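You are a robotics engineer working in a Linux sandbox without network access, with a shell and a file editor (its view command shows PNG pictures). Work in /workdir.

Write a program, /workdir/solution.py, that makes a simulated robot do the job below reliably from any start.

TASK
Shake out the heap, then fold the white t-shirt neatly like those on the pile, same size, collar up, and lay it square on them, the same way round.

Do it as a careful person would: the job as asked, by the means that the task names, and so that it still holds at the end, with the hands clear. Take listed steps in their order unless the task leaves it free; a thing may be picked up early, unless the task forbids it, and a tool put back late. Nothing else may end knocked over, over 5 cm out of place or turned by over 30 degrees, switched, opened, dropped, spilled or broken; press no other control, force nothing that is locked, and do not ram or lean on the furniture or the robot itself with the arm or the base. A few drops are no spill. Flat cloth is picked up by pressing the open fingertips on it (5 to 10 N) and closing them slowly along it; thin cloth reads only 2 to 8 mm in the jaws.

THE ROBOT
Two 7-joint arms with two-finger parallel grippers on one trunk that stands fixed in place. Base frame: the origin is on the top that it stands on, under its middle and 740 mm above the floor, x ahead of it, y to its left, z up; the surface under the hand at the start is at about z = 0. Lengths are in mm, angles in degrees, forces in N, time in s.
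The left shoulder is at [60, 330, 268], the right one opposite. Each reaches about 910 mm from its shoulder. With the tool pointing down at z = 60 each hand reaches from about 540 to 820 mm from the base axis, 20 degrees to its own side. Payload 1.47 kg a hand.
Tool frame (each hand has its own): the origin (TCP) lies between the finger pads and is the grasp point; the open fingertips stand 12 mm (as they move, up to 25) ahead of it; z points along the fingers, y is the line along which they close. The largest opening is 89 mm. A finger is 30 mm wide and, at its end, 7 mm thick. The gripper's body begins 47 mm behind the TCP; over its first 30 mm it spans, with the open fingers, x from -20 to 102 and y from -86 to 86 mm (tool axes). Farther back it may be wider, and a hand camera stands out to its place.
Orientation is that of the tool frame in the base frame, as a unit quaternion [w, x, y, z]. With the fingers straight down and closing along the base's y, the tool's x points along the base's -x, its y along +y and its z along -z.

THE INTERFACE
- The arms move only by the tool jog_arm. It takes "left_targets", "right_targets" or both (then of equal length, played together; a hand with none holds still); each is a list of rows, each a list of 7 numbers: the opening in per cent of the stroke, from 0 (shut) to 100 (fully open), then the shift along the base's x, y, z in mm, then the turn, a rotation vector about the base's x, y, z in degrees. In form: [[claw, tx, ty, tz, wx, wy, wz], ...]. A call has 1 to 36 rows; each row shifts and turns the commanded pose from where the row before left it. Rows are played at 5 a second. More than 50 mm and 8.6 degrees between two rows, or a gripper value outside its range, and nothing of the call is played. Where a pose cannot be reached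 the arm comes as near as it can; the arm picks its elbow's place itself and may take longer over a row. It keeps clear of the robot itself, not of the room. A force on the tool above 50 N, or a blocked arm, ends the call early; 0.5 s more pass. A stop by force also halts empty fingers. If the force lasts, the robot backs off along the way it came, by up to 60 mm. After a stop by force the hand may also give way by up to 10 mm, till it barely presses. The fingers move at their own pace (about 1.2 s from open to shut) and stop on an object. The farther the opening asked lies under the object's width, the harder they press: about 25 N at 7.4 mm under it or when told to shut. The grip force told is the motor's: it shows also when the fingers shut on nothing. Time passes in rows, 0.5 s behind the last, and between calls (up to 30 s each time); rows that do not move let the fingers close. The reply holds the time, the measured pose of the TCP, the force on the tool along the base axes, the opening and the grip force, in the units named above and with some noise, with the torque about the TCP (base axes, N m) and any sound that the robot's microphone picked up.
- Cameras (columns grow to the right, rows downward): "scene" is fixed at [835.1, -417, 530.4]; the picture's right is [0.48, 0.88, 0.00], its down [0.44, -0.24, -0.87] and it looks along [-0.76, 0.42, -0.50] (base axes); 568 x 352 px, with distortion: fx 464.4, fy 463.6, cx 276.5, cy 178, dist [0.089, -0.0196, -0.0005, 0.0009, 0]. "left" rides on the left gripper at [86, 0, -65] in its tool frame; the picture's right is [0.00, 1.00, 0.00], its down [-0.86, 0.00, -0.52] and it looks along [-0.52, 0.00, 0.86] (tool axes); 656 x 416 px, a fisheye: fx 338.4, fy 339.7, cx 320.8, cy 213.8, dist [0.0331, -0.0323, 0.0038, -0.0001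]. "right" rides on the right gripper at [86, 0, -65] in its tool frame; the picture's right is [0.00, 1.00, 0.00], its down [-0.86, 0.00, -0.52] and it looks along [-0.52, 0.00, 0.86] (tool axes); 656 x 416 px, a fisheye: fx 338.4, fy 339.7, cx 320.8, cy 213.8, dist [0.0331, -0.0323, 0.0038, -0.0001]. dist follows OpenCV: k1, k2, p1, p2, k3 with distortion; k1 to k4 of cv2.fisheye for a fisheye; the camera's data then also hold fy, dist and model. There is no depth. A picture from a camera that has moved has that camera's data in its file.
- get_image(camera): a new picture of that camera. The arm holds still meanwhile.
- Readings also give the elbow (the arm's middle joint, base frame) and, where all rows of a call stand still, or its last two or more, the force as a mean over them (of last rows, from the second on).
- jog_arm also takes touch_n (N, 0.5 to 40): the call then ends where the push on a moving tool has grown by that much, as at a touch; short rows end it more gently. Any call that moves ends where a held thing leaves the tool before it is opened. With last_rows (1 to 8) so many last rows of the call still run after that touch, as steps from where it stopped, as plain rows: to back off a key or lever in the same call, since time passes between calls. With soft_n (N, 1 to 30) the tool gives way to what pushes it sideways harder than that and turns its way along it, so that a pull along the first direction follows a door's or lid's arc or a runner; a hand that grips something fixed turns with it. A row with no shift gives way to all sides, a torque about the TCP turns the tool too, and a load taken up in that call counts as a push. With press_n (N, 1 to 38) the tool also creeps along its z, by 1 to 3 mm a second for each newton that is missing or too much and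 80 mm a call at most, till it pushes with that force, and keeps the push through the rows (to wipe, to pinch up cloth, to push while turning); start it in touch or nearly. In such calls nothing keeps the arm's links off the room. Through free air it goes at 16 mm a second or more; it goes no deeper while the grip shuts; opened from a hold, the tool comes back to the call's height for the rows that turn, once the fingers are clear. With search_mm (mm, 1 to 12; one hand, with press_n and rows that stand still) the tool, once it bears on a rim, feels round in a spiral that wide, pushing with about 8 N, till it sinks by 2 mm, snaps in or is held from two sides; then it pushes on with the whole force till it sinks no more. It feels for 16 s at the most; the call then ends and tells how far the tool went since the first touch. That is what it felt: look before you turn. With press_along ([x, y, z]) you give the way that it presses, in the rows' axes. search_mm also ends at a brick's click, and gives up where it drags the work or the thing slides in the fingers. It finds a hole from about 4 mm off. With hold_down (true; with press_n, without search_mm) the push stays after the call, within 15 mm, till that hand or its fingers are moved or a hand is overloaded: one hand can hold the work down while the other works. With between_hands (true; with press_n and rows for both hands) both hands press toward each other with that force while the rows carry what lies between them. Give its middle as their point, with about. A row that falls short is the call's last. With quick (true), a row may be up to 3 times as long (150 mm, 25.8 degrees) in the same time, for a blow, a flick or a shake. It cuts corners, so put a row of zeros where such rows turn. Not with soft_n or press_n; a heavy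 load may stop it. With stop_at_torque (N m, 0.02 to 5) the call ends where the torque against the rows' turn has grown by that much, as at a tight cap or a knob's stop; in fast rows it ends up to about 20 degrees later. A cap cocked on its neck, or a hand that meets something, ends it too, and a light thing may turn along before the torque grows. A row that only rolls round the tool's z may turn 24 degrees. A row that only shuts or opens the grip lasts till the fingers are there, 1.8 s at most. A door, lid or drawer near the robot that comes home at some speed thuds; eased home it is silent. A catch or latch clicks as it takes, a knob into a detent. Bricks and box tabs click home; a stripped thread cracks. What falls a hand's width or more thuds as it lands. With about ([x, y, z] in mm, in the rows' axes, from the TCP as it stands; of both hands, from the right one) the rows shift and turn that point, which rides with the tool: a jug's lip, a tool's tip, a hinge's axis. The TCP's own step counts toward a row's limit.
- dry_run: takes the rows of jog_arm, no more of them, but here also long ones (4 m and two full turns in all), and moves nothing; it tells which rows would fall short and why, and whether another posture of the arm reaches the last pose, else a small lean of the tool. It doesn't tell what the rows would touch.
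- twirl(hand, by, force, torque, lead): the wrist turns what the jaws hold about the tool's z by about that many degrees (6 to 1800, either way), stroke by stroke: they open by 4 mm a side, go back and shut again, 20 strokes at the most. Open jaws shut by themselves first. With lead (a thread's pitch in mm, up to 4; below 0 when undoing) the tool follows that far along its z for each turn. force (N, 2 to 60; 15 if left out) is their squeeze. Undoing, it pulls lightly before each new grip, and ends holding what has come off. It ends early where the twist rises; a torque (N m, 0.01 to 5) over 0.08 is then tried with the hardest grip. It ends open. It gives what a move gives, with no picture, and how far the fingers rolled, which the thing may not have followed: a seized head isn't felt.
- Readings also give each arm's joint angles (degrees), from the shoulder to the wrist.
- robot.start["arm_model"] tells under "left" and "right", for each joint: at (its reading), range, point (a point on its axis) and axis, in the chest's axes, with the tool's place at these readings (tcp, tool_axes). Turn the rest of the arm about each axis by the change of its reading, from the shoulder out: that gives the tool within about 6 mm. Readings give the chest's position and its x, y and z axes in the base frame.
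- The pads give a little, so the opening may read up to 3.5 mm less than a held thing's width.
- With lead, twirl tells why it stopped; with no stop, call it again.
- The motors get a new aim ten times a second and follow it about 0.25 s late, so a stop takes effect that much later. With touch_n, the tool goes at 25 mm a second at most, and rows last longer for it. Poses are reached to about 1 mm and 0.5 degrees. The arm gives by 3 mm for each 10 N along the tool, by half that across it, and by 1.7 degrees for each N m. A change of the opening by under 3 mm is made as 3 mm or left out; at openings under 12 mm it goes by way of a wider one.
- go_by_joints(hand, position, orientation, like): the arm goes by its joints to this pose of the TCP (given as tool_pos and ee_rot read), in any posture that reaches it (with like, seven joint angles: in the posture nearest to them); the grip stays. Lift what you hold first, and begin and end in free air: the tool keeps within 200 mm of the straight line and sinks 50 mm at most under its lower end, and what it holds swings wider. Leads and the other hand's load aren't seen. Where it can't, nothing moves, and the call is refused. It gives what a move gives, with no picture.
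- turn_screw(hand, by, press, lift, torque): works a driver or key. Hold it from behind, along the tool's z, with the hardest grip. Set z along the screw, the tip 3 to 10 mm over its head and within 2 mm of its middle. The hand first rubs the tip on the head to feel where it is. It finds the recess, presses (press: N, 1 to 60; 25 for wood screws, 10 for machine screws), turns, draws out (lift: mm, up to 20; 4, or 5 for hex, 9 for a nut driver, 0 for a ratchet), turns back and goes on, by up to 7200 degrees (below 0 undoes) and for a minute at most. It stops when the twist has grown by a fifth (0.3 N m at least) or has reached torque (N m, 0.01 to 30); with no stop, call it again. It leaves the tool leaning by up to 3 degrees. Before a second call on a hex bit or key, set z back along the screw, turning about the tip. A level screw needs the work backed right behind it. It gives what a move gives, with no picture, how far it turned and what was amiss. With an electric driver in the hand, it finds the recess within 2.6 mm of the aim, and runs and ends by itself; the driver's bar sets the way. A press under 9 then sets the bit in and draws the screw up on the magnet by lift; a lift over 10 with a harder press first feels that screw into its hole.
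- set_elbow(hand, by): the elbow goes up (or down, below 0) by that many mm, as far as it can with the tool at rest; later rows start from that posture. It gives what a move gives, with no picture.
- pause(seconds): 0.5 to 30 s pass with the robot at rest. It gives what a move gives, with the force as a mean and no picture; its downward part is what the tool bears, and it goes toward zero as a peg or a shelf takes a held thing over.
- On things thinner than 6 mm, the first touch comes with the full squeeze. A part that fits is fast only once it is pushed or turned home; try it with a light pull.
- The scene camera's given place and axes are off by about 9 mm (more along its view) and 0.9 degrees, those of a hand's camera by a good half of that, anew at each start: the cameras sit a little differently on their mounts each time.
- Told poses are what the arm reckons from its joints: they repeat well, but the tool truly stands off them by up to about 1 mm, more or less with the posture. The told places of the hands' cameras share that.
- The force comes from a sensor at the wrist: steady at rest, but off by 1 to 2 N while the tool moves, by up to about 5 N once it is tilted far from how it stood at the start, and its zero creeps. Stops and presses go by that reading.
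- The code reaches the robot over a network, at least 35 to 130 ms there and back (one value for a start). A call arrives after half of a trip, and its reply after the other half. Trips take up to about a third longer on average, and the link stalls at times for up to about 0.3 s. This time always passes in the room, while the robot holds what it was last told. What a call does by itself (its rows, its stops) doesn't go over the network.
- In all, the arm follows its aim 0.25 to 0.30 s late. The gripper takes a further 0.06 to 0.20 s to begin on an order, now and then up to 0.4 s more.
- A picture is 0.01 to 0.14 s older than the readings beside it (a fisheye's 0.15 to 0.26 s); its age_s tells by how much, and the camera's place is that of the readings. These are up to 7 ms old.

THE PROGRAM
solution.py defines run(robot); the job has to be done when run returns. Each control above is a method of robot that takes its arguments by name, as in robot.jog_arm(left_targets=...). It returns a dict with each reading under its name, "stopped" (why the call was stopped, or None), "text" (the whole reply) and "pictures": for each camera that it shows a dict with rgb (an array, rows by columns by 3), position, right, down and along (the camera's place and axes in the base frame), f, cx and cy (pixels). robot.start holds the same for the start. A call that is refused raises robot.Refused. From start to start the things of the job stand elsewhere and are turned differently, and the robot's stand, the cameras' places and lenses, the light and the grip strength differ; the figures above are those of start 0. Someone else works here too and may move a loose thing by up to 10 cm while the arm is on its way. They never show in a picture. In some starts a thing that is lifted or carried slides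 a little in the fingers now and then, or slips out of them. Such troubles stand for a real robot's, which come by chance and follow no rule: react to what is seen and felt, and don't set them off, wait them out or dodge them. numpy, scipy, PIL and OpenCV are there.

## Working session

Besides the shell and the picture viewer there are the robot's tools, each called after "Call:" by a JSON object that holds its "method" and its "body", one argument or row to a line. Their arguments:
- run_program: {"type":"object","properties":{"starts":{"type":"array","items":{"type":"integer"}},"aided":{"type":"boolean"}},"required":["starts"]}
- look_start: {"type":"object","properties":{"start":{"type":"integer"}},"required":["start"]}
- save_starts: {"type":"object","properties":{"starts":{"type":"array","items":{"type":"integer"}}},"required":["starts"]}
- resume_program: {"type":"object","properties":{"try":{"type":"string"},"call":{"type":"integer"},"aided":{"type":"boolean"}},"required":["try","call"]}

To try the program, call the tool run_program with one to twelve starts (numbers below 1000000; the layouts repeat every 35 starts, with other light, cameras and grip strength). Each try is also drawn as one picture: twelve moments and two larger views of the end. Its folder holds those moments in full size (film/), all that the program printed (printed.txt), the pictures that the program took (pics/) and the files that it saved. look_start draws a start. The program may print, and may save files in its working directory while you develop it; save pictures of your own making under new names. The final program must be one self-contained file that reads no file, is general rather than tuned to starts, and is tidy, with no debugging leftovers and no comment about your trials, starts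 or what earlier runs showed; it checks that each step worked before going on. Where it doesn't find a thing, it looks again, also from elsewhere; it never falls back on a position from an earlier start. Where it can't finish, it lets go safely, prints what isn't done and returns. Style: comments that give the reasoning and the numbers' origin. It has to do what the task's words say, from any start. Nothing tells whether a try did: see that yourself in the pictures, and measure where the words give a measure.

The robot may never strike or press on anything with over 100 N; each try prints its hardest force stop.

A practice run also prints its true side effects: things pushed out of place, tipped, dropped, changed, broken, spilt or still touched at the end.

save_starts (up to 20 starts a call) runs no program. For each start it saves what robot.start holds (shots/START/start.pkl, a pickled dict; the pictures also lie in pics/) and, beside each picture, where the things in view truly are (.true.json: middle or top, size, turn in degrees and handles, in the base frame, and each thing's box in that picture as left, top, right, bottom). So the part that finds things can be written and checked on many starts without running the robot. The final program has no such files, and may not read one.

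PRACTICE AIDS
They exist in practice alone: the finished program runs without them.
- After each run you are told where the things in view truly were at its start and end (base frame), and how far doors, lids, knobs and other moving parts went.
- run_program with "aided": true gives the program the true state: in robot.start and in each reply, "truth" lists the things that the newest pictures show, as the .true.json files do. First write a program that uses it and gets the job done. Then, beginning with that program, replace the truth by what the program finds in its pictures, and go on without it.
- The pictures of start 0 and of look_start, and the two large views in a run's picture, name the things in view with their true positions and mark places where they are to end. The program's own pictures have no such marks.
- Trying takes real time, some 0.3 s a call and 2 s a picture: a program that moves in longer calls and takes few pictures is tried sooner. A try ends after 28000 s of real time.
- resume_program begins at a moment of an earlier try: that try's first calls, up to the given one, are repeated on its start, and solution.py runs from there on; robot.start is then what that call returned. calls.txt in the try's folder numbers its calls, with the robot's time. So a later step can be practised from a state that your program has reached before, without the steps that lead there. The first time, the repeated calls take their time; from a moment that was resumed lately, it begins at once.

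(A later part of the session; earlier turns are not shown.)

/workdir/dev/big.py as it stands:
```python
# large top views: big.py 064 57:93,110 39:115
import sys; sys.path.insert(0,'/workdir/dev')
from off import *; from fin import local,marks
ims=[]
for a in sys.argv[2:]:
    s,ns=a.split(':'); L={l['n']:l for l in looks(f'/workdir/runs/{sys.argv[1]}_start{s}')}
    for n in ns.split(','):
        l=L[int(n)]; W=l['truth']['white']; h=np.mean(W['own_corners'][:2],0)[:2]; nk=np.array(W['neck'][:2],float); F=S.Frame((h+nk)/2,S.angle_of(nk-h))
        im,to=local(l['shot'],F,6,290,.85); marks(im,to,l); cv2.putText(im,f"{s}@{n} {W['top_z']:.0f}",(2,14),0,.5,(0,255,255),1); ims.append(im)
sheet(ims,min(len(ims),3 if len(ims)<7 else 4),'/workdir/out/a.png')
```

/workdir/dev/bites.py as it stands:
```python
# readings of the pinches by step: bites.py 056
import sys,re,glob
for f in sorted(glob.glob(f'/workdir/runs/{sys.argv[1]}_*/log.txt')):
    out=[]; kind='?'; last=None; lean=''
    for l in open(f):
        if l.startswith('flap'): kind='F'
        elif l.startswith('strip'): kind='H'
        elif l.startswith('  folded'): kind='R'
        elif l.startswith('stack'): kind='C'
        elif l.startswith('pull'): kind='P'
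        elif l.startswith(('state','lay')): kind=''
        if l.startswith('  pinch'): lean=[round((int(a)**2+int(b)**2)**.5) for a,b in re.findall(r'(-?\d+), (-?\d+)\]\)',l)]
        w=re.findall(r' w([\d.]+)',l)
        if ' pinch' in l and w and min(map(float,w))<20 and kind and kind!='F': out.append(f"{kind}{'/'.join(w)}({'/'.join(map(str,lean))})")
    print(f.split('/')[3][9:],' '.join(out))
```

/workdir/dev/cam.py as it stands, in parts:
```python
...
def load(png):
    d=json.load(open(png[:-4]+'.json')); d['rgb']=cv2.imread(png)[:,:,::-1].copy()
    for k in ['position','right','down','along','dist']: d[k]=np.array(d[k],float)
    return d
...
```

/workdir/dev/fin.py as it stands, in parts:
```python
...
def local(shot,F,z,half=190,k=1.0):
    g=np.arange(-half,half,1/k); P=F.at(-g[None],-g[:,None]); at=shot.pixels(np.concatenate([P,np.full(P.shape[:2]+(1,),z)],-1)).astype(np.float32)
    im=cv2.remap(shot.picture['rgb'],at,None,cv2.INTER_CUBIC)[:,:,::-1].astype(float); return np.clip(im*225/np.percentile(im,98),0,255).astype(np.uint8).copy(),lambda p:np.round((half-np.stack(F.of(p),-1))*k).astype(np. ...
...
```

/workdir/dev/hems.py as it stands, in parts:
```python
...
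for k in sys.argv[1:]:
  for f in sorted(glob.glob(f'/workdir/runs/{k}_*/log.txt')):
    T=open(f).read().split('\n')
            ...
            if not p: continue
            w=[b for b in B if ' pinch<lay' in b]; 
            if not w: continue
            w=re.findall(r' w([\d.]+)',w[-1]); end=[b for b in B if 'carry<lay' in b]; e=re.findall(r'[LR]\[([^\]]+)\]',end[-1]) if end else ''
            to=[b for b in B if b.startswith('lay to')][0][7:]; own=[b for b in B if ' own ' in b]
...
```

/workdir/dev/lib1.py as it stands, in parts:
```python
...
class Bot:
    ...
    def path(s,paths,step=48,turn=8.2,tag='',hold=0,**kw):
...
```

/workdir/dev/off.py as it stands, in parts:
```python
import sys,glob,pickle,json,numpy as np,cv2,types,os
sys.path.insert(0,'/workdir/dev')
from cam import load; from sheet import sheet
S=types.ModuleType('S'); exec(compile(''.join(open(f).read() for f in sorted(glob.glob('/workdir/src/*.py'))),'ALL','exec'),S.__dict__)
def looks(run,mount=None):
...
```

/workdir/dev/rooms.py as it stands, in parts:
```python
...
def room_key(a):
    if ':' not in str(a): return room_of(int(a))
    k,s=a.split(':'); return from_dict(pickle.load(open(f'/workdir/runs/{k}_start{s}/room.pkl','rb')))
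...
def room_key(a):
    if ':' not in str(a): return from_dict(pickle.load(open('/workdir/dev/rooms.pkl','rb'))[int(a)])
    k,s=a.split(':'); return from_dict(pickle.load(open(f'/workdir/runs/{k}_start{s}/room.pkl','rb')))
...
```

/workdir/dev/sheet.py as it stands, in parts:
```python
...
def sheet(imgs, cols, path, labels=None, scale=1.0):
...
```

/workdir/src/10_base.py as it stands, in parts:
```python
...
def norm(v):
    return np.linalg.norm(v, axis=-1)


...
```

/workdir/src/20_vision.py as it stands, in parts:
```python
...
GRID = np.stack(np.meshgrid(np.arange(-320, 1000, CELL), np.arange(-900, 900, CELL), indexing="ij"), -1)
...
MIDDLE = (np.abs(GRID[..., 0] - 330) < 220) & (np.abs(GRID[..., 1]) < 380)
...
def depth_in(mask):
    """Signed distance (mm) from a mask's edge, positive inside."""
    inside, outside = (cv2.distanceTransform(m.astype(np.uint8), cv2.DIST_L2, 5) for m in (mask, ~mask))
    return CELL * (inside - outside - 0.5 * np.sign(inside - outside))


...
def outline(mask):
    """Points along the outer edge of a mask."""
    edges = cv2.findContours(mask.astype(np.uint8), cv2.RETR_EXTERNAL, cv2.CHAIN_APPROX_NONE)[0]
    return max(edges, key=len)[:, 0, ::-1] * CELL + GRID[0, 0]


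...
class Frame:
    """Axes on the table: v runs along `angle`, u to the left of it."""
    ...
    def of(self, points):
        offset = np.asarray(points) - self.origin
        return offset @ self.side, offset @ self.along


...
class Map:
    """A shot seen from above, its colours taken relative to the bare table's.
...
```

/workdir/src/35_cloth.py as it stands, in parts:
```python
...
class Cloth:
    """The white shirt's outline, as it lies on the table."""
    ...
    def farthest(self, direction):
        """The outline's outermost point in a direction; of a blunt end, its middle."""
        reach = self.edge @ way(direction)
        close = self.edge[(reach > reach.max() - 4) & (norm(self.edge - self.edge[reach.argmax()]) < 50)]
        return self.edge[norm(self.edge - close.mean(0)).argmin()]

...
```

View /workdir/out/a.png

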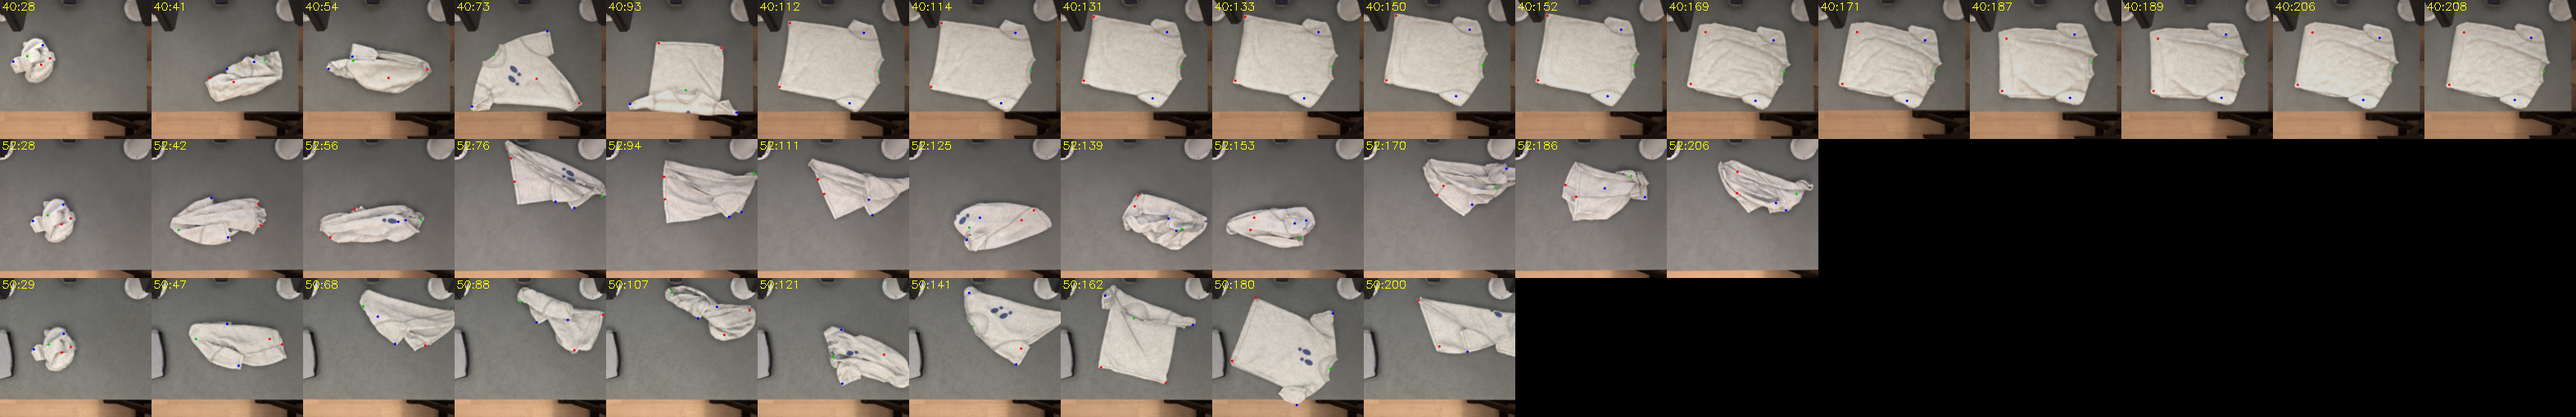

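```bash
cd /workdir; cat > dev/shk.py <<'E'
# shake-out pinches with truth: shk.py 065 [starts]
import sys,re,glob,numpy as np
for k in sys.argv[1].split(','):
  for d in sorted(glob.glob(f'runs/{k}_start*')):
    if len(sys.argv)>2 and d.split('start')[1] not in sys.argv[2].split(','): continue
    out=[];own=None;pend=None;st=None;hem=False;t=0
    for l in open(d+'/log.txt'):
        m=re.search(r'own (\S+) (\S+) (\S+) (\S+) neck (\S+)',l)
        if m: own=np.array([eval(x) for x in m.groups()],float)
        m=re.match(r'\d+ (?:\[\d+\] )?t=(\d+)',l)
        if m: t=int(m[1])
        if l.startswith('state'): st=float(l.split()[1]); hem=False
        if l.startswith('hem '): hem='direct True' in l
        if l.startswith('lay to'): pend='wait'
        if l.startswith('  pinch') and pend=='wait': pend=[(a,np.array(eval(b))) for a,b in re.findall(r"\('(\w)', (\[.*?\])\)",l)]
        if 'pinch<lay' in l and isinstance(pend,list): last=l
        if isinstance(pend,list) and re.match(r'\d+ \[',l) and ('carry<lay' in l or 'rise<pinch' in l):
            s=[]
            for h,p in pend:
                w=re.search(h.upper()+r'\[\S+ w(\S+)',l)[1]; dd=np.linalg.norm(own[:,:2]-p[:2],axis=1); o=np.argsort(dd)
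                s.append('+'.join(f"{'HHSSN'[i]}{dd[i]:.0f}" for i in o[:2] if dd[i]<70 or i==o[0])+f'/{w}')
            out.append(('h' if hem else 'ds'[len(pend)-1])+('' if hem else '('+' '.join(s)+')')+('MISS' if 'rise' in l else '')); pend=None
        if l.startswith('flap 1'): out.append(f'FLAT@{t}')
        if l.startswith('TROUBLE'): out.append('||')
    print(d[5:].replace('_start',':'),' '.join(out))
E
python3 dev/shk.py 065,064,056
```

```text
065:37 d(S49/4.5) d(H13/3.5) s(H6/3.2 S54+N56/2.4) s(H11/3.2 N58/3.5) s(H8/3.2 S17/3.2) d(S34/3.2) s(S6/4.0 H11/2.4) s(S7/2.9 S14/3.2) h h FLAT@434
065:38 d(H16+H65/30.7)MISS d(N57/3.2) d(H41/3.2) d(S22/3.8) s(S29+H45/4.8 S1/2.9) h FLAT@262
065:40 d(H15+H68/30.8)MISS d(S20/4.3) d(H27/4.1) s(H6/4.8 S9/2.8) s(S16/2.4 S5/3.2) h h h h h h d(N43/2.4)
065:44 d(H15+H68/30.8)MISS d(N58/2.4) d(H36+H68/4.8) d(S13+S53/3.6) s(S17/3.6 S9/4.0) h FLAT@257
065:45 d(S41/4.5) s(S11/2.6 S37/4.5) h || h FLAT@223
065:50 d(H16+H67/30.8)MISS d(N59/2.1) s(H57/3.6 N44/3.6) s(H51/2.5 N44/3.6) s(H6/4.0 N41/3.2) d(H15/6.1) s(H9/4.0 S74/4.0) s(S12+H68/2.9 S11/4.4) h s(N53/3.6 H20/3.2) s(N53/2.1 H30/3.6)
065:52 d(H14+H68/30.8)MISS d(N58/2.0) d(H47+H64/4.3) s(N3/4.0 H61/3.2) s(N24/3.2 H101/3.2) s(N21/3.6 H106/3.2) d(H124/2.9) d(N65/4.0) d(H73/3.6) s(S31/4.0 H103/4.0) s(S64/2.9 S59/3.2) s(S66/4.9 H104/2.0) d(H98/3.6)
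065:62 d(S22/4.1) s(S16/4.1 H30+S36/4.1) s(S14/3.7 H90/3.7) || || d(S11/3.1) s(H13+S41/2.7 S14/3.7) s(H14/3.1 S10/4.1) s(S15/4.1 H11/2.4) d(S21/2.7)
065:68 d(S5/4.5) s(S19/3.6 S17/3.9) h h FLAT@215
065:76 d(S16/4.3) s(S18/4.0 S13+H42/3.6) h h FLAT@247 || d(H53/3.6) s(S30+S69/4.0 H43/2.9) s(S28/5.6 S25/3.2)
065:92 d(S30+H55/3.2) d(H16/2.9) s(S11/3.6 H6/4.0) s(S9/3.2 S22/3.2) h h FLAT@310
065:98 d(S18/4.1) s(S19/3.5 S19+H56/4.1) h h hMISS h FLAT@318
064:39 d(S16/3.6) s(H15/3.2 S15/4.9) s(S19/4.0 S15/3.6) h h h h d(N47/2.9) d(H23/4.3) s(S85/2.9 H19/4.9) s(S15/2.9 H19/4.0) s(S64/3.6 H6/2.9) d(H12+S34/3.6) d(S54/5.2) d(H12/4.0) s(H8/4.0 S75/4.0)
064:41 d(N65/2.6) d(H61/3.6) d(N5+S25/4.3) s(S11+N56/2.3 H26/4.0) s(S9+N42/3.3 H13/3.3) || d(N10/4.0) d(H17+H31/4.0) d(S31/3.3) s(S11/3.6 H38+S62/3.3) s(S25/1.7 S21/2.6) h FLAT@561
064:42 d(N13+S65/5.1) d(H26+H44/3.3) s(N15/2.4 H28/4.5) s(N6/3.3 H12/3.9) s(S12/2.7 H16/3.6) d(S27/3.6) s(S13/3.3 H15/2.7) s(S6/2.4 H55/3.6) h FLAT@377
064:49 d(S17/3.6) s(H18/2.9 S10/3.2) s(H53/3.6 S5/2.9) h h h FLAT@287
064:51 d(S16/3.5) s(S21/3.1 H17+S43/4.3) s(S9/3.1 S20/3.1) h FLAT@213
064:54 d(H16+H66/30.8)MISS d(N63/2.8) d(H49/3.2) s(S84/4.8 H60/3.2) s(S45/3.2 S15/3.6) h h FLAT@296
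064:57 d(S3/3.6) s(S12/2.4 S9/4.3) h h h h s(N45/2.4 H17/2.4) d(H22/3.6) s(N67/2.4 H21/4.8) s(S14/2.9 H18/4.1) s(S73/3.1 H20/2.4) d(S15/3.1) s(H42/2.9 S17/4.1) s(S62/3.1 S16/3.6) h h
064:58 d(S4/4.0) s(S5/4.8 S5/3.6) s(S17/4.4 H77/3.6) s(S16/3.6 S12/2.4) h FLAT@255
064:63 d(S18/3.9) s(S13/3.1 S8/2.9) h FLAT@189 || d(S119/3.9) d(S14/2.9) s(S4/3.1 S18+H28/4.4) s(S10/3.6 H16/2.9) || d(S14/3.1) s(S12/3.6 H12/2.3) s(S16/3.9 S13/2.9) h h h FLAT@954
064:65 d(S16/4.0) s(S16/4.4 S18+H39/3.6) h s(S13/2.7 H7/3.6) s(S13/2.3 S14/3.1) h s(S9/3.1 H19/3.6) d(S32/4.4) s(S16/3.6 H10/4.4) s(S15/2.7 S17/4.4) h h FLAT@669
064:66 d(S5/3.7) s(S11/2.4 S7/4.4) h h FLAT@214 || d(N37+H51/30.9)MISS d(H82/30.9)MISS d(H39/2.7) d(H17+S48/3.7) s(S17/3.1 H16/4.1) s(S10/3.1 S16/3.1) h h FLAT@734
064:71 d(S19/4.0) s(H13/3.2 S17/3.2) s(S18/3.2 S8/3.2) h h h FLAT@284
056:0 d(N15+S63/4.8) d(H30+H52/4.8) d(N30/3.0) s(H22+H60/3.7 N34/4.1) s(H10/3.0 N63/3.0) s(H32/3.3 N10/3.0) d(H10/4.1) d(N7/4.1) s(H15/3.0 N70/3.7) s(H10/3.3 S76/3.7) s(H27/3.3 N22/3.3) d(H16/4.4) d(S73/4.8) s(S85/4.8 H28/3.0) s(S38/4.8 S15/3.0) || h h FLAT@716
056:13 d(N14+S65/4.7) d(H43+H59/2.8) d(N76/3.7) s(H11/4.3 N50/3.1) s(H24/2.8 N72/4.0) s(H56/3.1 N63/3.7) d(H76/3.1) s(S72/3.1 H65/3.1) s(S10/2.8 H50/2.8) s(S7/4.3 S6/3.7) h h h h FLAT@589
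056:17 d(H12+H65/30.7)MISS d(N59/3.0) d(H34/3.7) s(S14/3.0 H10/3.3) s(S14/3.0 S14/2.2) h h FLAT@303 || d(S74/6.7) d(S14+H66/3.0) s(H36/4.4 S11/3.0) s(H17/3.7 S10/3.3) s(S20/4.1 H89/3.7) d(S25/3.3) s(S9/3.7 H23/3.3) s(S13/3.0 H54/3.7) h FLAT@836
056:2 d(S46/4.4) d(S51+H53/2.9) d(S12/3.1) s(H13/2.9 S11/3.1) s(S18/2.9 S5/2.9) h h FLAT@298
056:22 d(S31+H52/3.2) d(H14+S63/3.2) s(S17/2.3 H4/4.0) s(S10/2.3 S18/2.9) h h h h d(N51/4.0) d(H24+H61/3.2) d(S4/3.2) s(S11+H67/2.3 S14/3.6) h h h h
056:23 d(N13/3.6) d(H6+H21/5.2) d(N8/3.2) s(H84/3.2 N16/3.2) s(H77/3.6 N4/3.6) || d(H23/3.2) s(H32/3.2 N33/4.0) s(S9/4.0 N96/3.2) h h h h d(N50/2.9) s(N46/2.3 H4/3.2) s(N36/2.9 H11/4.4) s(S9/3.2 H16/2.3) d(S16/2.9) s(S4/2.9 H21/2.3) s(S12/3.2 S15/2.9) h h
056:27 d(S21/4.0) s(S14/4.0 S28+H37/4.0) h FLAT@185
056:33 d(S3/4.0) s(S14/2.9 S15/4.3) h h FLAT@224 || d(S104/4.8) d(S8+H54/3.1) s(S5/2.9 H12/3.1) s(S5/4.0 S15/4.3) h h FLAT@645
056:34 d(H14+H67/30.8)MISS d(N60/3.2) d(H16/4.4) s(S18/3.6 H17/3.2) s(S13/3.6 S19/2.4) h h FLAT@290 || d(N75/4.0) s(N78/4.4 H4/2.8) s(N93/4.0 H18+S66/2.8) s(N97/4.0 H17/4.0) d(H12+S69/3.2) s(S12/3.2 H8/2.8) s(S9/2.8 S21/3.2) h h FLAT@804
056:4 d(S18/4.1) s(H23/4.1 S6/2.9) s(S13/3.5 S4/3.5)
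056:6 d(S14/4.4) d(H24/3.2) d(S14/2.8) s(S9/3.6 H23+S40/4.4) s(S19/3.6 H58/3.6) || d(S10/4.0) s(H19/4.8 S6/4.0) s(S32/4.0 S13/4.8) h h FLAT@522 || h FLAT@580 || FLAT@592 || FLAT@604 || FLAT@614 || FLAT@623 || FLAT@634
056:9 d(H17+H68/30.8)MISS d(N61/3.5) d(H29+H70/5.1) d(S6+S58/3.5) s(S6/3.1 S3/2.7) h FLAT@255
```

```bash
cd /workdir; export OMP_NUM_THREADS=1 OPENBLAS_NUM_THREADS=1; python3 dev/big.py 065 40:112,187 52:42,56,76,94,125,153
```

```text
(no output)
```

View /workdir/out/a.png

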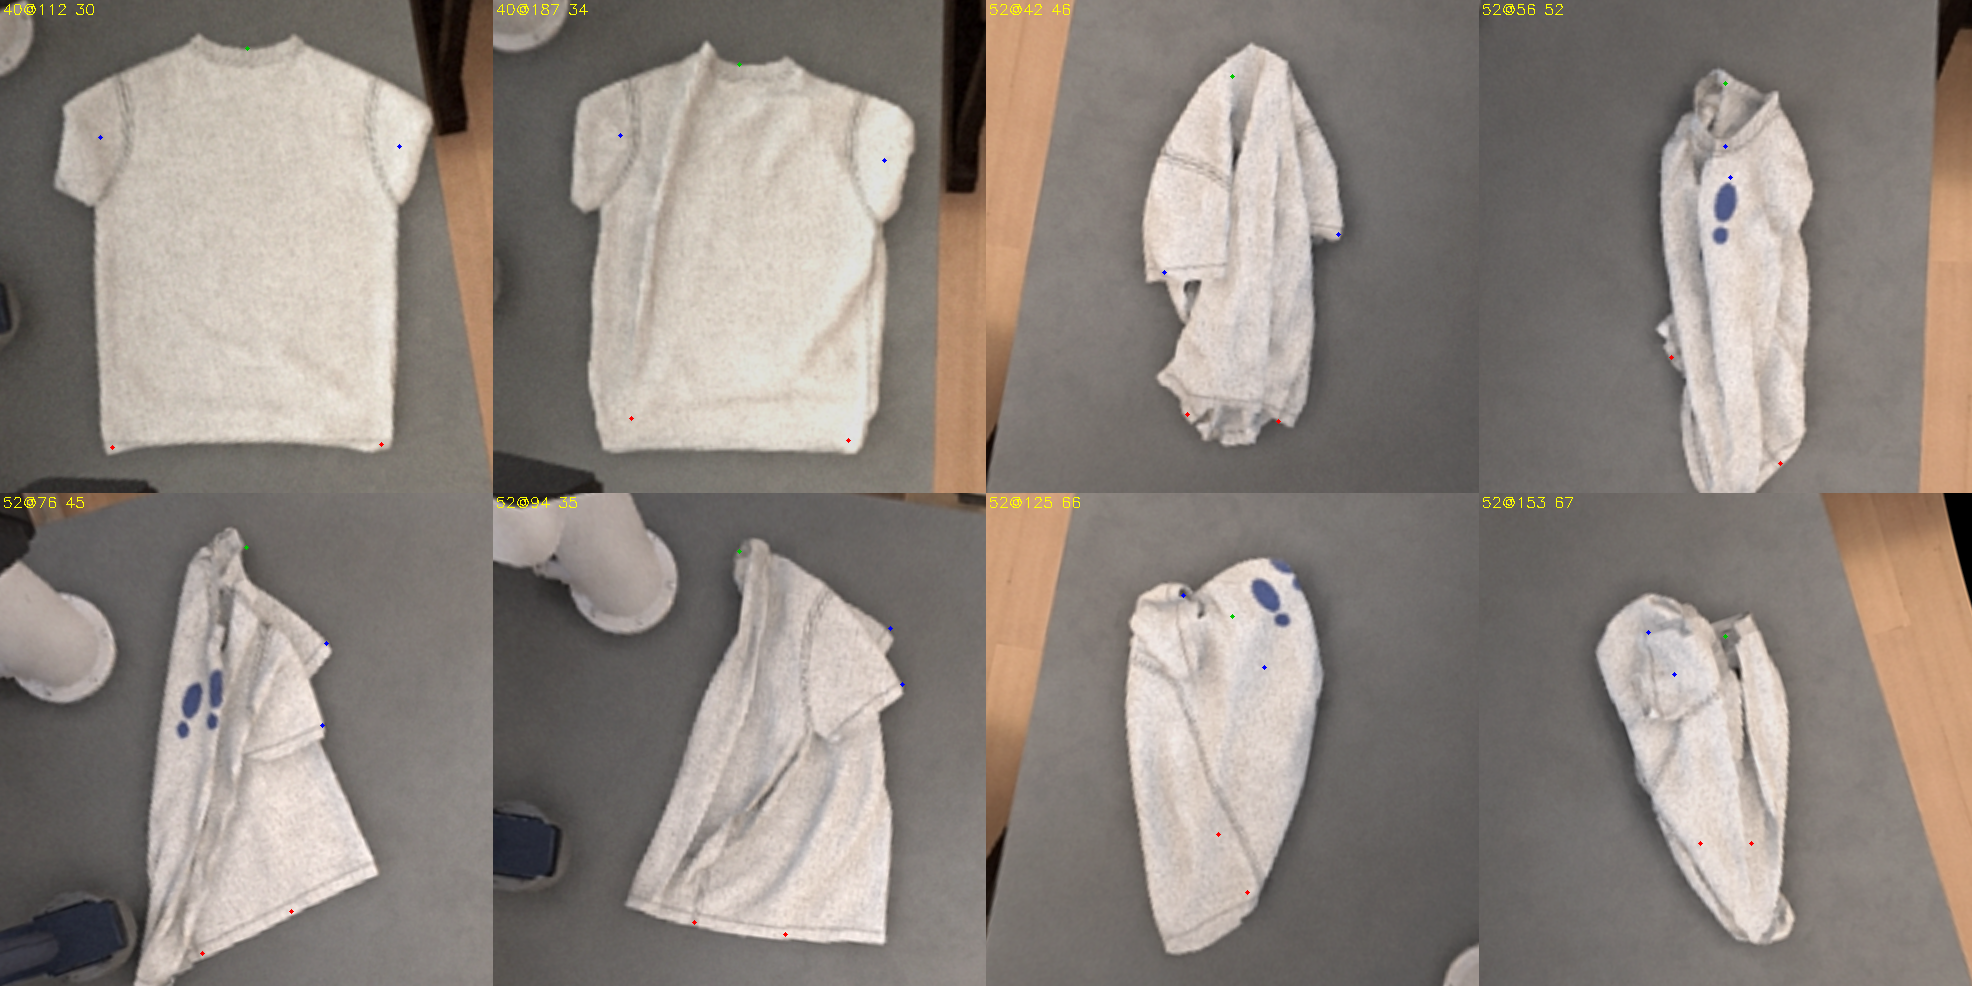

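```bash
cd /workdir; export OMP_NUM_THREADS=1 OPENBLAS_NUM_THREADS=1; cat dev/off.py dev/rooms.py | head -70; cat > dev/states.py <<'E'
# dataset of shake-out states -> out/states.pkl
import sys,re,pickle; sys.path.insert(0,'/workdir/dev')
from off import *; from rooms import room_key; from fin import local
S.say=lambda *a:0
D=[]
for k in ('056','064','065'):
  for d in sorted(glob.glob(f'runs/{k}_start*')):
    key=d[5:].replace('_start',':'); L={l['n']:l for l in looks(d)}; R=room_key(key); n=0; laid=None; kind=None; own=None; held=None; span=None; pend=None; hem=False
    for l in open(d+'/log.txt'):
        m=re.match(r'(\d+) t=(\d+) pic',l)
        if m: n=int(m[1])
        m=re.search(r'own (\S+) (\S+) (\S+) (\S+) neck (\S+)',l)
        if m: own=np.array([eval(x) for x in m.groups()],float)
        if l.startswith('hem '): hem=True
        if l.startswith('lay to'): w=l.split(); pend=(S.Frame(eval(w[2]),float(w[3])),); span=None
        if l.startswith('  pinch') and pend and len(pend)==1:
            P=[np.array(eval(b))[:2] for a,b in re.findall(r"\('(\w)', (\[.*?\])\)",l)]; dd=[S.norm(own[:,:2]-p) for p in P]
            pend=(pend[0],[('HHSSN'[x.argmin()],round(x.min())) for x in dd])
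        if l.startswith('  span'): span=float(l.split()[1])
        if 'let_go<lay' in l and pend and len(pend)==2: laid,held=pend; pend=None; kind='h' if span and span<345 and hem else 'ds'[len(held)-1]
        if l.startswith('TROUBLE'): laid=None; held=None; kind=None; pend=None
        if l.startswith('state'):
            hem=False
            try: c=S.Cloth(S.Map(L[n]['shot'],6,R.table),R)
            except Exception as e: print(key,n,e); continue
            F=S.Frame(c.middle,laid.angle if laid else 0); im,to=local(L[n]['shot'],F,6,300,.5)
            D.append(dict(key=key,n=n,laid=laid and (laid.origin,laid.angle),held=held,kind=kind,span=span,own=own,like=float(l.split()[1]),mask=np.packbits(c.mask),ink=c.ink,place=L[n]['shot'].place,im=im,F=(F.origin,F.angle),whole=c.whole))
pickle.dump(D,open('out/states.pkl','wb')); print(len(D))
E
time python3 dev/states.py
```

```text
import sys,glob,pickle,json,numpy as np,cv2,types,os
sys.path.insert(0,'/workdir/dev')
from cam import load; from sheet import sheet
S=types.ModuleType('S'); exec(compile(''.join(open(f).read() for f in sorted(glob.glob('/workdir/src/*.py'))),'ALL','exec'),S.__dict__)
def looks(run,mount=None):
    L=pickle.load(open(run+'/looks.pkl','rb'))
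    fs=[f for f in sorted(glob.glob(run+'/pics/*.png')) if not os.path.basename(f).startswith('000')]
    assert len(fs)>=len(L),(len(fs),len(L))
    fs=fs[-len(L):] if len(fs)>len(L) else fs
    for l,f in zip(L,fs):
        l['file']=f
        if l['cam']!='scene':
            m=l.get('mount',np.zeros(6)) if mount is None else mount[l['cam']]
            l['shot']=S.Shot(load(f),l['poses'],l['cam'],m)
    return L
def crop(im,box):
    x0,x1,y0,y1=box; g=S.GRID[0,0]
    return im[int((x0-g[0])/2):int((x1-g[0])/2),int((y0-g[1])/2):int((y1-g[1])/2)]
def colour(shot,z=0,dim=True):
    c,seen=shot.from_above(z); im=(np.exp(c)-4).clip(0,255).astype(np.uint8)[:,:,::-1].copy()
    if dim: im[~seen]//=3
    return im
def px(p): return np.round((np.asarray(p)-S.GRID[0,0])[...,::-1]/2).astype(np.int32)
def poly(im,P,c,closed=True): cv2.polylines(im,[px(P)],closed,c,1)
def dot(im,p,c,r=3): cv2.circle(im,px(p[:2]).tolist(),r,c,-1)
def cont(im,m,c): cv2.drawContours(im,cv2.findContours(m.astype(np.uint8),cv2.RETR_LIST,cv2.CHAIN_APPROX_NONE)[0],-1,c,1)
NAMES='u1 u2 elb f1 f2 f3 wr fl g190 g140 b+ b- cam fin+ fin-'.split()
def why(tracks,room,post=None):
    out=[]; B={}
    for h in S.HANDS:
        P=tracks[h]; e,w,sp=post[h] if post else S.elbow_up(h,P); b=S.arm_balls(h,P,e,w); B[h]=b; fl,z=b[...,:2],b[...,2]
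        if len(P)<2: continue
        G={'mast':S.norm(fl)-S.MAST_RADIUS,'room':room.gap(fl,z),'pile':room.over_pile(fl,z)}
        c=np.hypot(S.norm(fl-S.SHOULDER[h][:2]),np.maximum(z-268,0))-68; c[:,:7]=np.inf; G['own']=c
        G['other']=np.hypot(S.norm(fl-S.SHOULDER[S.OTHER[h]][:2]),np.maximum(z-380,0))-np.interp(z,[100,220],[68,108])
        zz=z.copy(); zz[:,-2:]=999; G['table']=zz
        for n,g in G.items():
            g=g-S.BALL_RADII; i,k=np.unravel_index(g.argmin(),g.shape); out.append((g.min(),f'{h[0]}:{n}:{NAMES[k]}@{i}/{len(P)}'))
        i=sp.argmin(); out.append((sp[i]+7,f'{h[0]}:limit@{i}/{len(P)}{P[i].round().astype(int).tolist()}'))
    g=S.norm(B['left'][:,:,None]-B['right'][:,None])-S.BALLS_APART; i,a,b=np.unravel_index(g.argmin(),g.shape); out.append((g.min(),f'pair:{NAMES[a]}-{NAMES[b]}@{i}/{len(g)}'))
    return [f'{g:.0f} {n}' for g,n in sorted(out) if g<=5]
from off import *
def from_dict(C):
    R=S.Room.__new__(S.Room); un=lambda b:np.unpackbits(np.frombuffer(b,np.uint8))[:S.MIDDLE.size].reshape(S.MIDDLE.shape)>0
    R.table=un(C['table']); R.on_table=S.depth_in(R.table); b=un(C['basket']); R.off_basket=-S.depth_in(b) if b.any() else np.full(b.shape,999.); R.walls=[(np.array(o),x) for o,x in C['walls']]; R.shunned=[]; R.places=R.stations=R.landings=None
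    p=C['pile']; R.set_pile(S.Pile(S.Frame(p[0],p[1]),p[2],p[3],np.array(p[4]),p[5])); return R
def room_of(s):
    f=sorted(glob.glob(f'/workdir/runs/*_start{s}/room.pkl'))
    if f: return from_dict(pickle.load(open(f[0],'rb')))
    L=looks(f'/workdir/runs/015_start{s}'); eye=L[-1]['cam']; first=[l for l in L if l['cam']==eye][0]['shot'].remounted(L[-1]['mount'])
    room=S.Room([L[-2]['shot'],L[-1]['shot'],first]); room.set_pile(S.find_pile(S.Map(L[-2]['shot'],40,room.table),room.table) or S.find_pile(S.Map(first,40,room.table),room.table)); return room
def room_key(a):
    if ':' not in str(a): return room_of(int(a))
    k,s=a.split(':'); return from_dict(pickle.load(open(f'/workdir/runs/{k}_start{s}/room.pkl','rb')))
def room_map(room,label=''):
    im=np.zeros(S.MIDDLE.shape+(3,),np.uint8); im[room.table]=70; im[room.free>0]=110; im[room.workable>0]=150; im[room.off_basket<0]=(200,120,0); im[room.off_pile<0]=(0,160,0)
    for o,d in room.walls: im[np.abs(S.GRID@o-d)<2]=(0,0,255)
    dot(im,room.pile.frame.at(0,100),(255,255,255),4)
    for h in S.HANDS: dot(im,S.SHOULDER[h],(255,255,255),32)
    return im
def fin_map(im,label):
    im=np.ascontiguousarray(im[60:560][::-1,::-1]); cv2.putText(im,label,(5,25),0,.9,(0,255,255),2); return cv2.resize(im,None,fx=.55,fy=.55,interpolation=cv2.INTER_AREA)
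def room_key(a):
    if ':' not in str(a): return from_dict(pickle.load(open('/workdir/dev/rooms.pkl','rb'))[int(a)])
    k,s=a.split(':'); return from_dict(pickle.load(open(f'/workdir/runs/{k}_start{s}/room.pkl','rb')))
def explain(f,room):
    g=S.LEAST_GAP; S.LEAST_GAP=-45
    try: p=f()
    finally: S.LEAST_GAP=g
    if not p: return 'none'
390
real	1m10.789s
user	1m10.827s
sys	0m1.361s
```

```bash
cd /workdir; export OMP_NUM_THREADS=1 OPENBLAS_NUM_THREADS=1; cat > dev/st.py <<'E'
import sys,pickle; sys.path.insert(0,'/workdir/dev')
from off import *
S.say=lambda *a:0
D=pickle.load(open('/workdir/out/states.pkl','rb'))
def cloth(d):
    c=S.Cloth.__new__(S.Cloth); c.mask=np.unpackbits(d['mask'])[:S.MIDDLE.size].reshape(S.MIDDLE.shape)>0; c.points,c.edge=S.GRID[c.mask],S.outline(c.mask); c.middle=c.points.mean(0); c.depth=S.depth_in(c.mask); c.ink=d['ink']; c.whole=d['whole']
    c.view=types.SimpleNamespace(height=6,shot=types.SimpleNamespace(place=d['place'])); return c
def tile(d,pts=(),txt='',k=.8,cropx=0):
    im=d['im'].copy(); F=S.Frame(*d['F']); to=lambda p:np.round((300-np.array(F.of(np.asarray(p)[:2])))*.5).astype(int).tolist()
    for c,col in zip(d['own'],[(0,0,255)]*2+[(255,0,0)]*2+[(0,200,0)]): cv2.circle(im,to(c),3,col,-1)
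    for i,p in enumerate(pts): cv2.circle(im,to(p),7,[(0,255,255),(255,0,255),(255,255,0),(0,140,255)][i%4],2)
    if cropx: im=np.ascontiguousarray(im[:,cropx:-cropx])
    cv2.putText(im,f"{d['key'][1:]}@{d['n']}",(2,14),0,.5,(0,255,255),1); cv2.putText(im,' '.join(f'{a}{b}' for a,b in d['held'] or [])+' '+txt,(2,294),0,.5,(0,255,255),1)
    return cv2.resize(im,None,fx=k,fy=k,interpolation=cv2.INTER_AREA)
E
python3 - <<'E'
import sys; sys.path.insert(0,'/workdir/dev')
from st import *
seen=set(); T=[]
for d in D:
    if d['kind']=='d' and (d['key'],tuple(d['laid'][0]),str(d['held'])) not in seen:
        seen.add((d['key'],tuple(d['laid'][0]),str(d['held']))); c=cloth(d); F=S.Frame(*d['laid']); a,b=c.farthest(F.angle+180),c.farthest(F.angle); d['len']=S.norm(a-b); d['pts']=[a,b]; T.append(d)
T.sort(key=lambda d:(d['held'][0][0],d['len']))
print(len(T),[sum(d['held'][0][0]==k for d in T) for k in 'HNS'])
sheet([tile(d,d['pts'][:1],'%d'%d['len'],.85,55) for d in T if d['held'][0][0]!='S'],13,'out/a.png')
for k in 'HNS': print(k,[round(d['len']) for d in T if d['held'][0][0]==k])
E
```

```text
103 [33, 24, 46]
H [323, 344, 425, 433, 438, 448, 449, 451, 460, 460, 462, 464, 464, 468, 473, 474, 491, 491, 492, 494, 495, 498, 498, 499, 506, 506, 508, 508, 514, 516, 526, 542, 547]
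N [396, 410, 429, 431, 433, 434, 443, 452, 452, 453, 453, 460, 466, 467, 469, 470, 473, 474, 480, 484, 488, 489, 504, 507]
S [344, 358, 367, 381, 432, 447, 452, 457, 463, 471, 479, 479, 487, 488, 488, 490, 492, 494, 495, 495, 497, 498, 499, 501, 501, 502, 502, 503, 504, 504, 507, 508, 510, 512, 514, 516, 520, 524, 524, 528, 529, 530, 533, 534, 545, 564]
```

View /workdir/out/a.png

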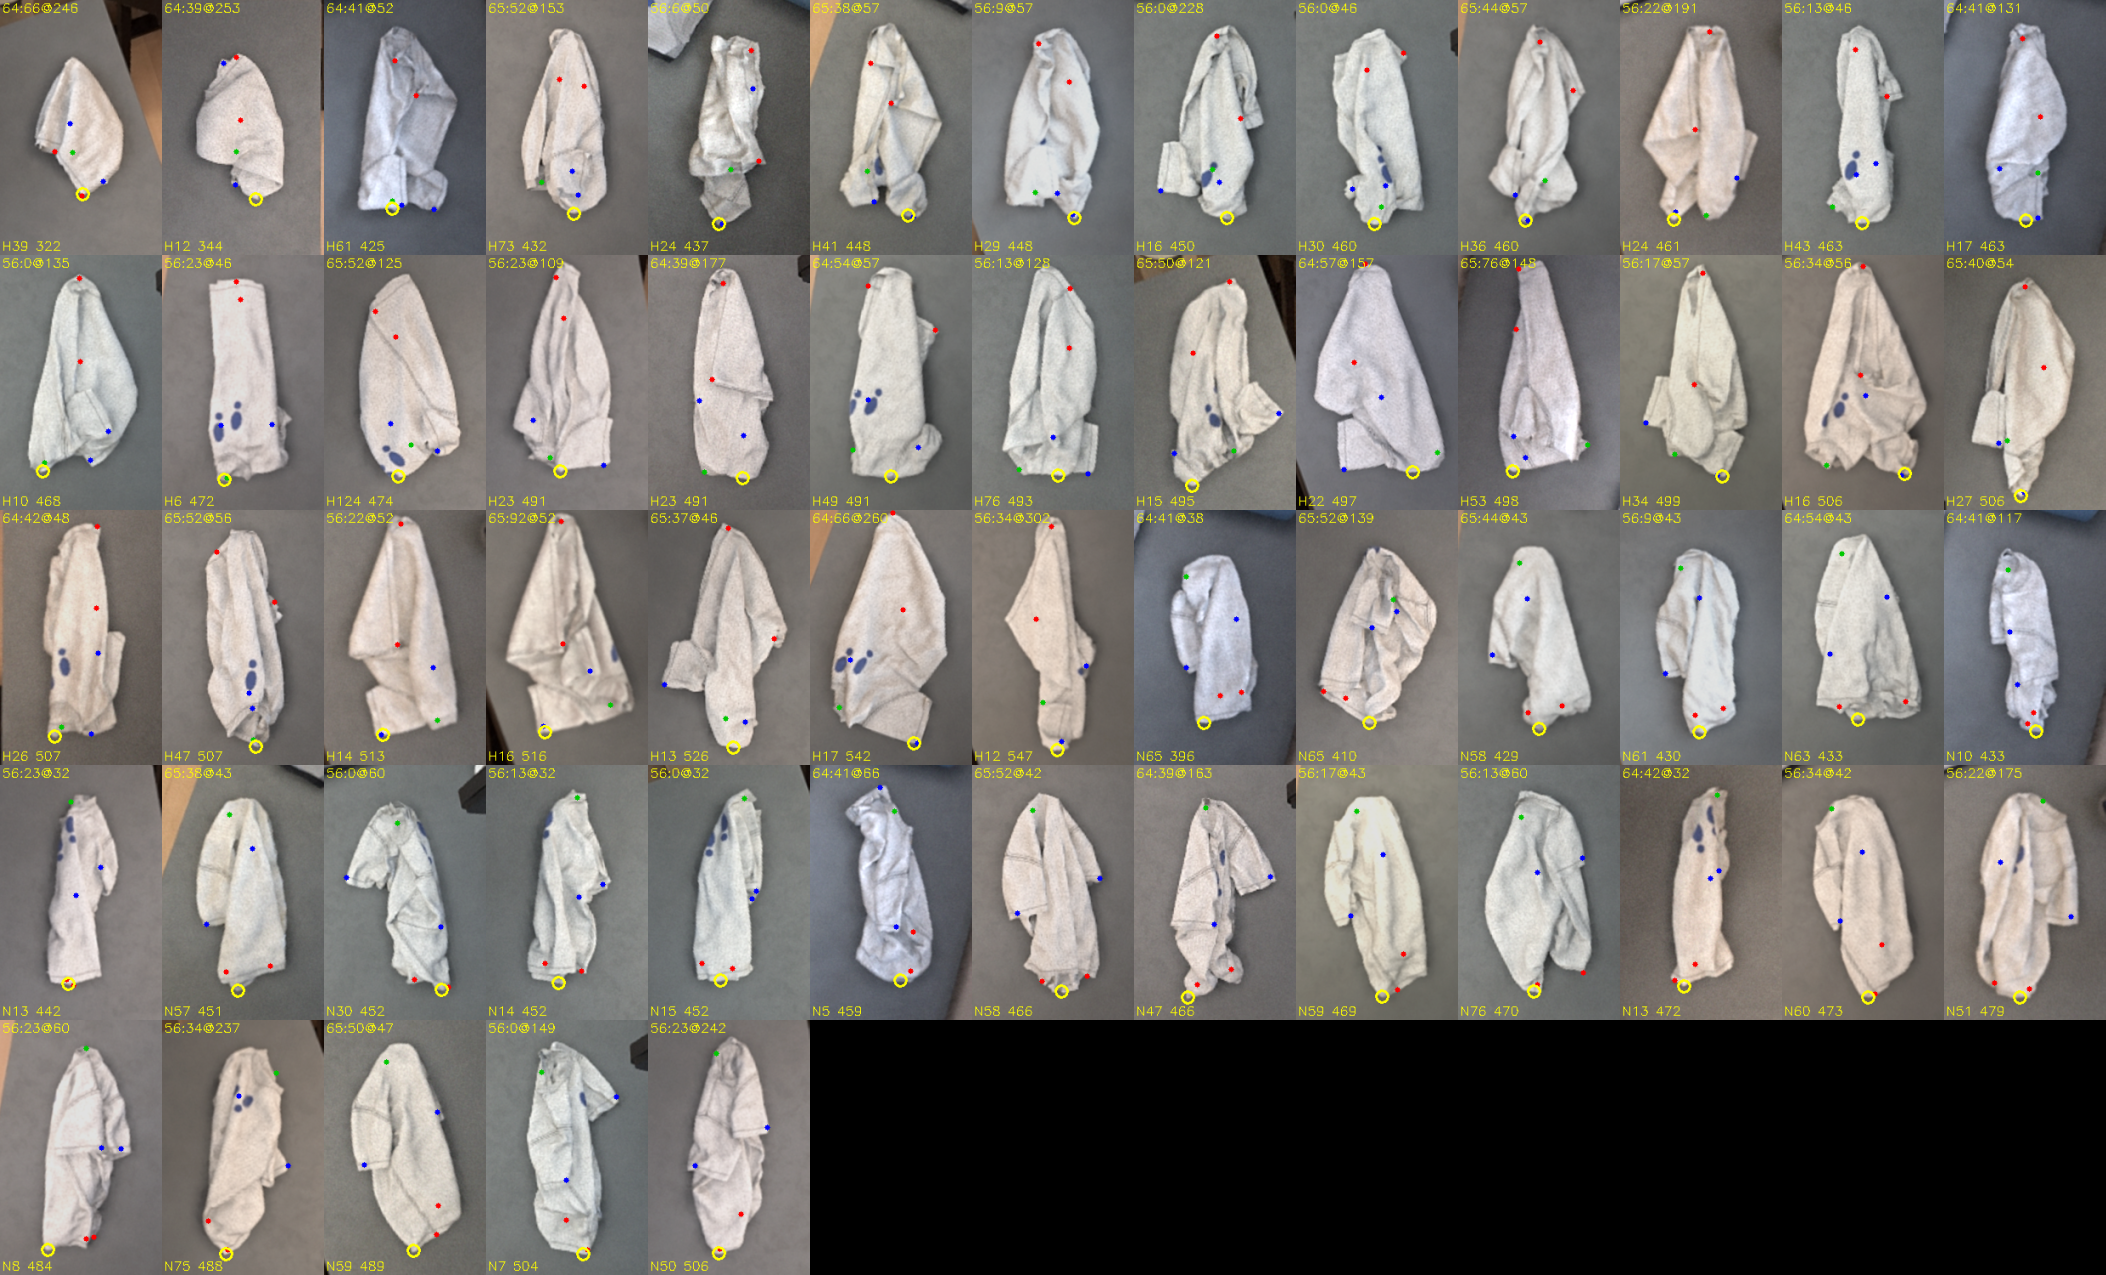

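```bash
cd /workdir; export OMP_NUM_THREADS=1 OPENBLAS_NUM_THREADS=1; cat dev/stages.py; python3 dev/stages.py 065 37,38,44,68,92,98,45; for s in 37 38 44 68 92 98 45; do echo == $s; grep -E '^(strip|  folded|stack|  off)' runs/065_start$s/log.txt | cut -c1-190; done; python3 dev/bites.py 065
```

```text
# strip, hem fold, rolled, on pile: one row a start.  stages.py 064 41,63
import sys,re; sys.path.insert(0,'/workdir/dev')
from off import *; from fin import local,marks
R=[]
for s in sys.argv[2].split(','):
    run=f'/workdir/runs/{sys.argv[1]}_start{s}'; T=open(run+'/log.txt').read().split('\n'); ns=[]; last=0
    for l in T:
        m=re.match(r'(\d+) ',l)
        if m: last=int(m.group(1))
        if l.startswith('  folded'): ns.append((last,float(re.findall(r'\] (\S+)',l)[0])))
    ims=[]; L={l['n']:l for l in looks(run)}
    for n,a in ns[:int(sys.argv[3]) if len(sys.argv)>3 else 4]:
        l=L[n]; W=l['truth']['white']; c=np.array(W['centre'],float); on=c[2]>40; F=S.Frame(c[:2],a)
        if on and 'grey' in l['truth']: G=l['truth']['grey']; F=S.Frame(G['centre'][:2],G['yaw']+90)
        im,to=local(l['shot'],F,54 if on else 14,160,1.15)
        cv2.polylines(im,[to(F.at(np.array([-1,1,1,-1])*107.5,np.array([-1,-1,1,1])*122))],True,(0,0,255),1); marks(im,to,l); cv2.putText(im,f"{s}@{n} top {W['top_z']:.0f}",(2,14),0,.5,(0,255,255),1); ims.append(im)
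    R.append(ims)
k=max(map(len,R)); sheet([i for r in R for i in r+[r[0]*0]*(k-len(r))],k,'/workdir/out/a.png')
== 37
strip [211,210,211,211,209,205,203,203,204] neck -5.33 len 484.58
strip [210,209,209,211,209,209,205,205,203] neck -5.98 len 479.59
  folded [377,156] 91.37 212.0 239.0 ends [122,141] out 20.84 fill 0.92 ink 0  widths [209,213,210,211,213,213,213,207,209]
  folded [374,177] 269.02 215.0 239.0 ends [128,119] out 8.15 fill 0.91 ink 370 [11,-41] widths [206,205,207,211,215,217,223,225,220]
stack 5.66 5.66
  folded [395,-471] 183.7 217.0 220.0 ends [131,103] out 20.69 fill 0.89 ink 435 [9,-32] widths [210,214,214,218,219,220,217,221,222]
  off [11,8,11,0] turn -3.45 [6,-5]
== 38
strip [201,205,210,210,212,214,214,213,218] neck 1.31 len 487.19
strip [198,207,213,214,216,217,215,218,219] neck 2.84 len 484.22
  folded [417,130] 71.27 216.0 233.0 ends [128,112] out 13.98 fill 0.91 ink 0  widths [218,217,217,217,211,212,219,214,193]
  folded [445,217] 249.25 221.0 238.0 ends [108,120] out 11.44 fill 0.9 ink 342 [-2,-25] widths [214,208,207,215,221,224,227,224,206]
stack -0.72 -0.72
  folded [457,-461] 166.9 227.0 202.0 ends [110,118] out 18.1 fill 0.91 ink 380 [-1,-16] widths [212,220,223,229,230,230,227,222,212]
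  off [16,7,-7,-8] turn -2.39 [5,-4]
== 44
strip [215,219,220,218,219,217,211,209,218] neck 0.14 len 485.13
  folded [425,-105] -60.78 224.0 236.0 ends [135,127] out 19.23 fill 0.93 ink 0  widths [221,226,225,225,225,223,221,212,220]
  folded [478,-184] 119.01 236.0 237.0 ends [118,126] out 12.0 fill 0.9 ink 302 [-5,-38] widths [218,219,228,234,238,239,239,232,232]
stack -0.06 -0.06
  folded [472,-180] 116.89 235.0 230.0 ends [112,124] out 12.86 fill 0.89 ink 318 [-6,-32] widths [221,219,227,233,236,238,238,228,230]
stack 0.92 0.92
  folded [453,-484] 174.39 233.0 203.0 ends [114,119] out 18.02 fill 0.87 ink 378 [-5,-34] widths [216,222,227,230,238,236,233,230,208]
  off [17,15,-1,-2] turn 3.6 [-1,-6]
== 68
strip [200,198,197,196,196,195,192,193,191] neck -9.53 len 485.48
  folded [430,106] 59.34 211.0 235.0 ends [125,141] out 23.87 fill 0.89 ink 0  widths [199,203,206,208,211,212,212,212,205]
  folded [481,184] 241.84 215.0 236.0 ends [127,125] out 10.09 fill 0.89 ink 394 [5,-38] widths [196,198,205,210,216,217,224,227,227]
stack -23.28 -23.28
  folded [486,-563] -163.58 199.0 223.0 ends [121,107] out 24.1 fill 0.85 ink 424 [-2,-36] widths [197,197,199,200,200,210,199,218,225]
  off [14,0,0,3] turn 2.15 [14,-6]
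== 92
strip [195,191,193,191,193,191,189,189,189] neck -9.53 len 489.64
strip [199,202,199,199,198,193,189,188,187] neck -11.53 len 485.66
  folded [359,224] 93.23 199.0 237.0 ends [124,129] out 10.51 fill 0.93 ink 0  widths [198,195,196,199,199,200,199,198,195]
  folded [355,158] 274.05 204.0 231.0 ends [120,122] out 10.82 fill 0.9 ink 299 [6,-29] widths [191,191,192,198,204,207,207,214,206]
stack 7.93 7.93
  folded [334,-328] 182.69 203.0 219.0 ends [114,113] out 15.0 fill 0.89 ink 406 [9,-26] widths [196,197,197,199,203,209,210,209,204]
  off [7,-5,15,-13] turn -1.39 [6,9]
== 98
strip [197,200,198,196,193,189,186,187,188] neck 0.95 len 487.87
  folded [466,141] 60.64 200.0 245.0 ends [121,128] out 13.96 fill 0.92 ink 0  widths [194,197,199,199,200,200,201,203,199]
  folded [436,93] 239.31 195.0 239.0 ends [136,115] out 19.42 fill 0.85 ink 373 [-6,-39] widths [180,179,183,191,195,201,206,208,207]
stack None -34.08
  folded [240,67] 312.66 207.0 230.0 ends [134,117] out 20.38 fill 0.88 ink 405 [-11,-37] widths [195,200,204,206,207,208,210,211,213]
stack -2.03 -2.03
  folded [323,434] -48.04 204.0 223.0 ends [122,119] out 14.07 fill 0.9 ink 123 [-8,-49] widths [185,197,199,203,203,207,207,209,204]
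  off [-9,7,-11,14] turn 2.02 [-9,-18]
== 45
strip [183,188,188,189,185,182,182,183,189] neck 1.11 len 485.54
strip [186,184,187,189,187,187,183,186,186] neck 3.99 len 486.68
  folded [352,-111] -101.87 190.0 243.0 ends [127,123] out 5.02 fill 0.93 ink 0  widths [189,189,188,191,193,193,189,187,182]
  folded [358,-43] 84.51 202.0 230.0 ends [113,121] out 6.25 fill 0.91 ink 348 [-13,-24] widths [184,185,192,196,202,202,207,208,206]
stack None -23.4
  folded [377,23] 204.22 203.0 224.0 ends [111,114] out 10.16 fill 0.89 ink 314 [-15,-22] widths [194,196,195,199,203,205,210,213,210]
stack -6.82 -6.82
  folded [402,-412] -152.44 201.0 216.0 ends [108,104] out 12.46 fill 0.88 ink 353 [-14,-20] widths [193,191,186,196,201,207,206,211,206]
  off [2,0,3,-9] turn 0.78 [1,2]
37 H3.2/2.4(10/17) H5.1/3.2(10/17) R7.2/8.0(10/17) C8.0/8.3(18/12)
38 H2.9/2.9(9/17) H6.4/3.2(9/17) R8.0/6.7(10/17) C9.9/9.9(12/12)
40 
44 H4.8/3.2(10/17) R6.8/8.8(17/10) C7.2/4.4(12/12) C6.8/6.4(11/12)
45 H2.6/3.2(17/17) H3.2/3.5(10/17) R6.4/7.0(10/17) C6.4/8.0(19/12) C8.0/6.7(12/18)
50 
52 
62 
68 H4.5/3.6(17/10) R6.9/7.2(10/17) C9.3/8.1(13/13)
76 
92 H2.5/4.7(10/17) H4.0/4.3(10/17) R8.3/6.8(10/17) C9.4/7.6(18/12)
98 H3.5/4.1(10/17) R7.6/7.6(17/10) C6.8/8.1(18/18) C6.5/7.6(18/12)
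```

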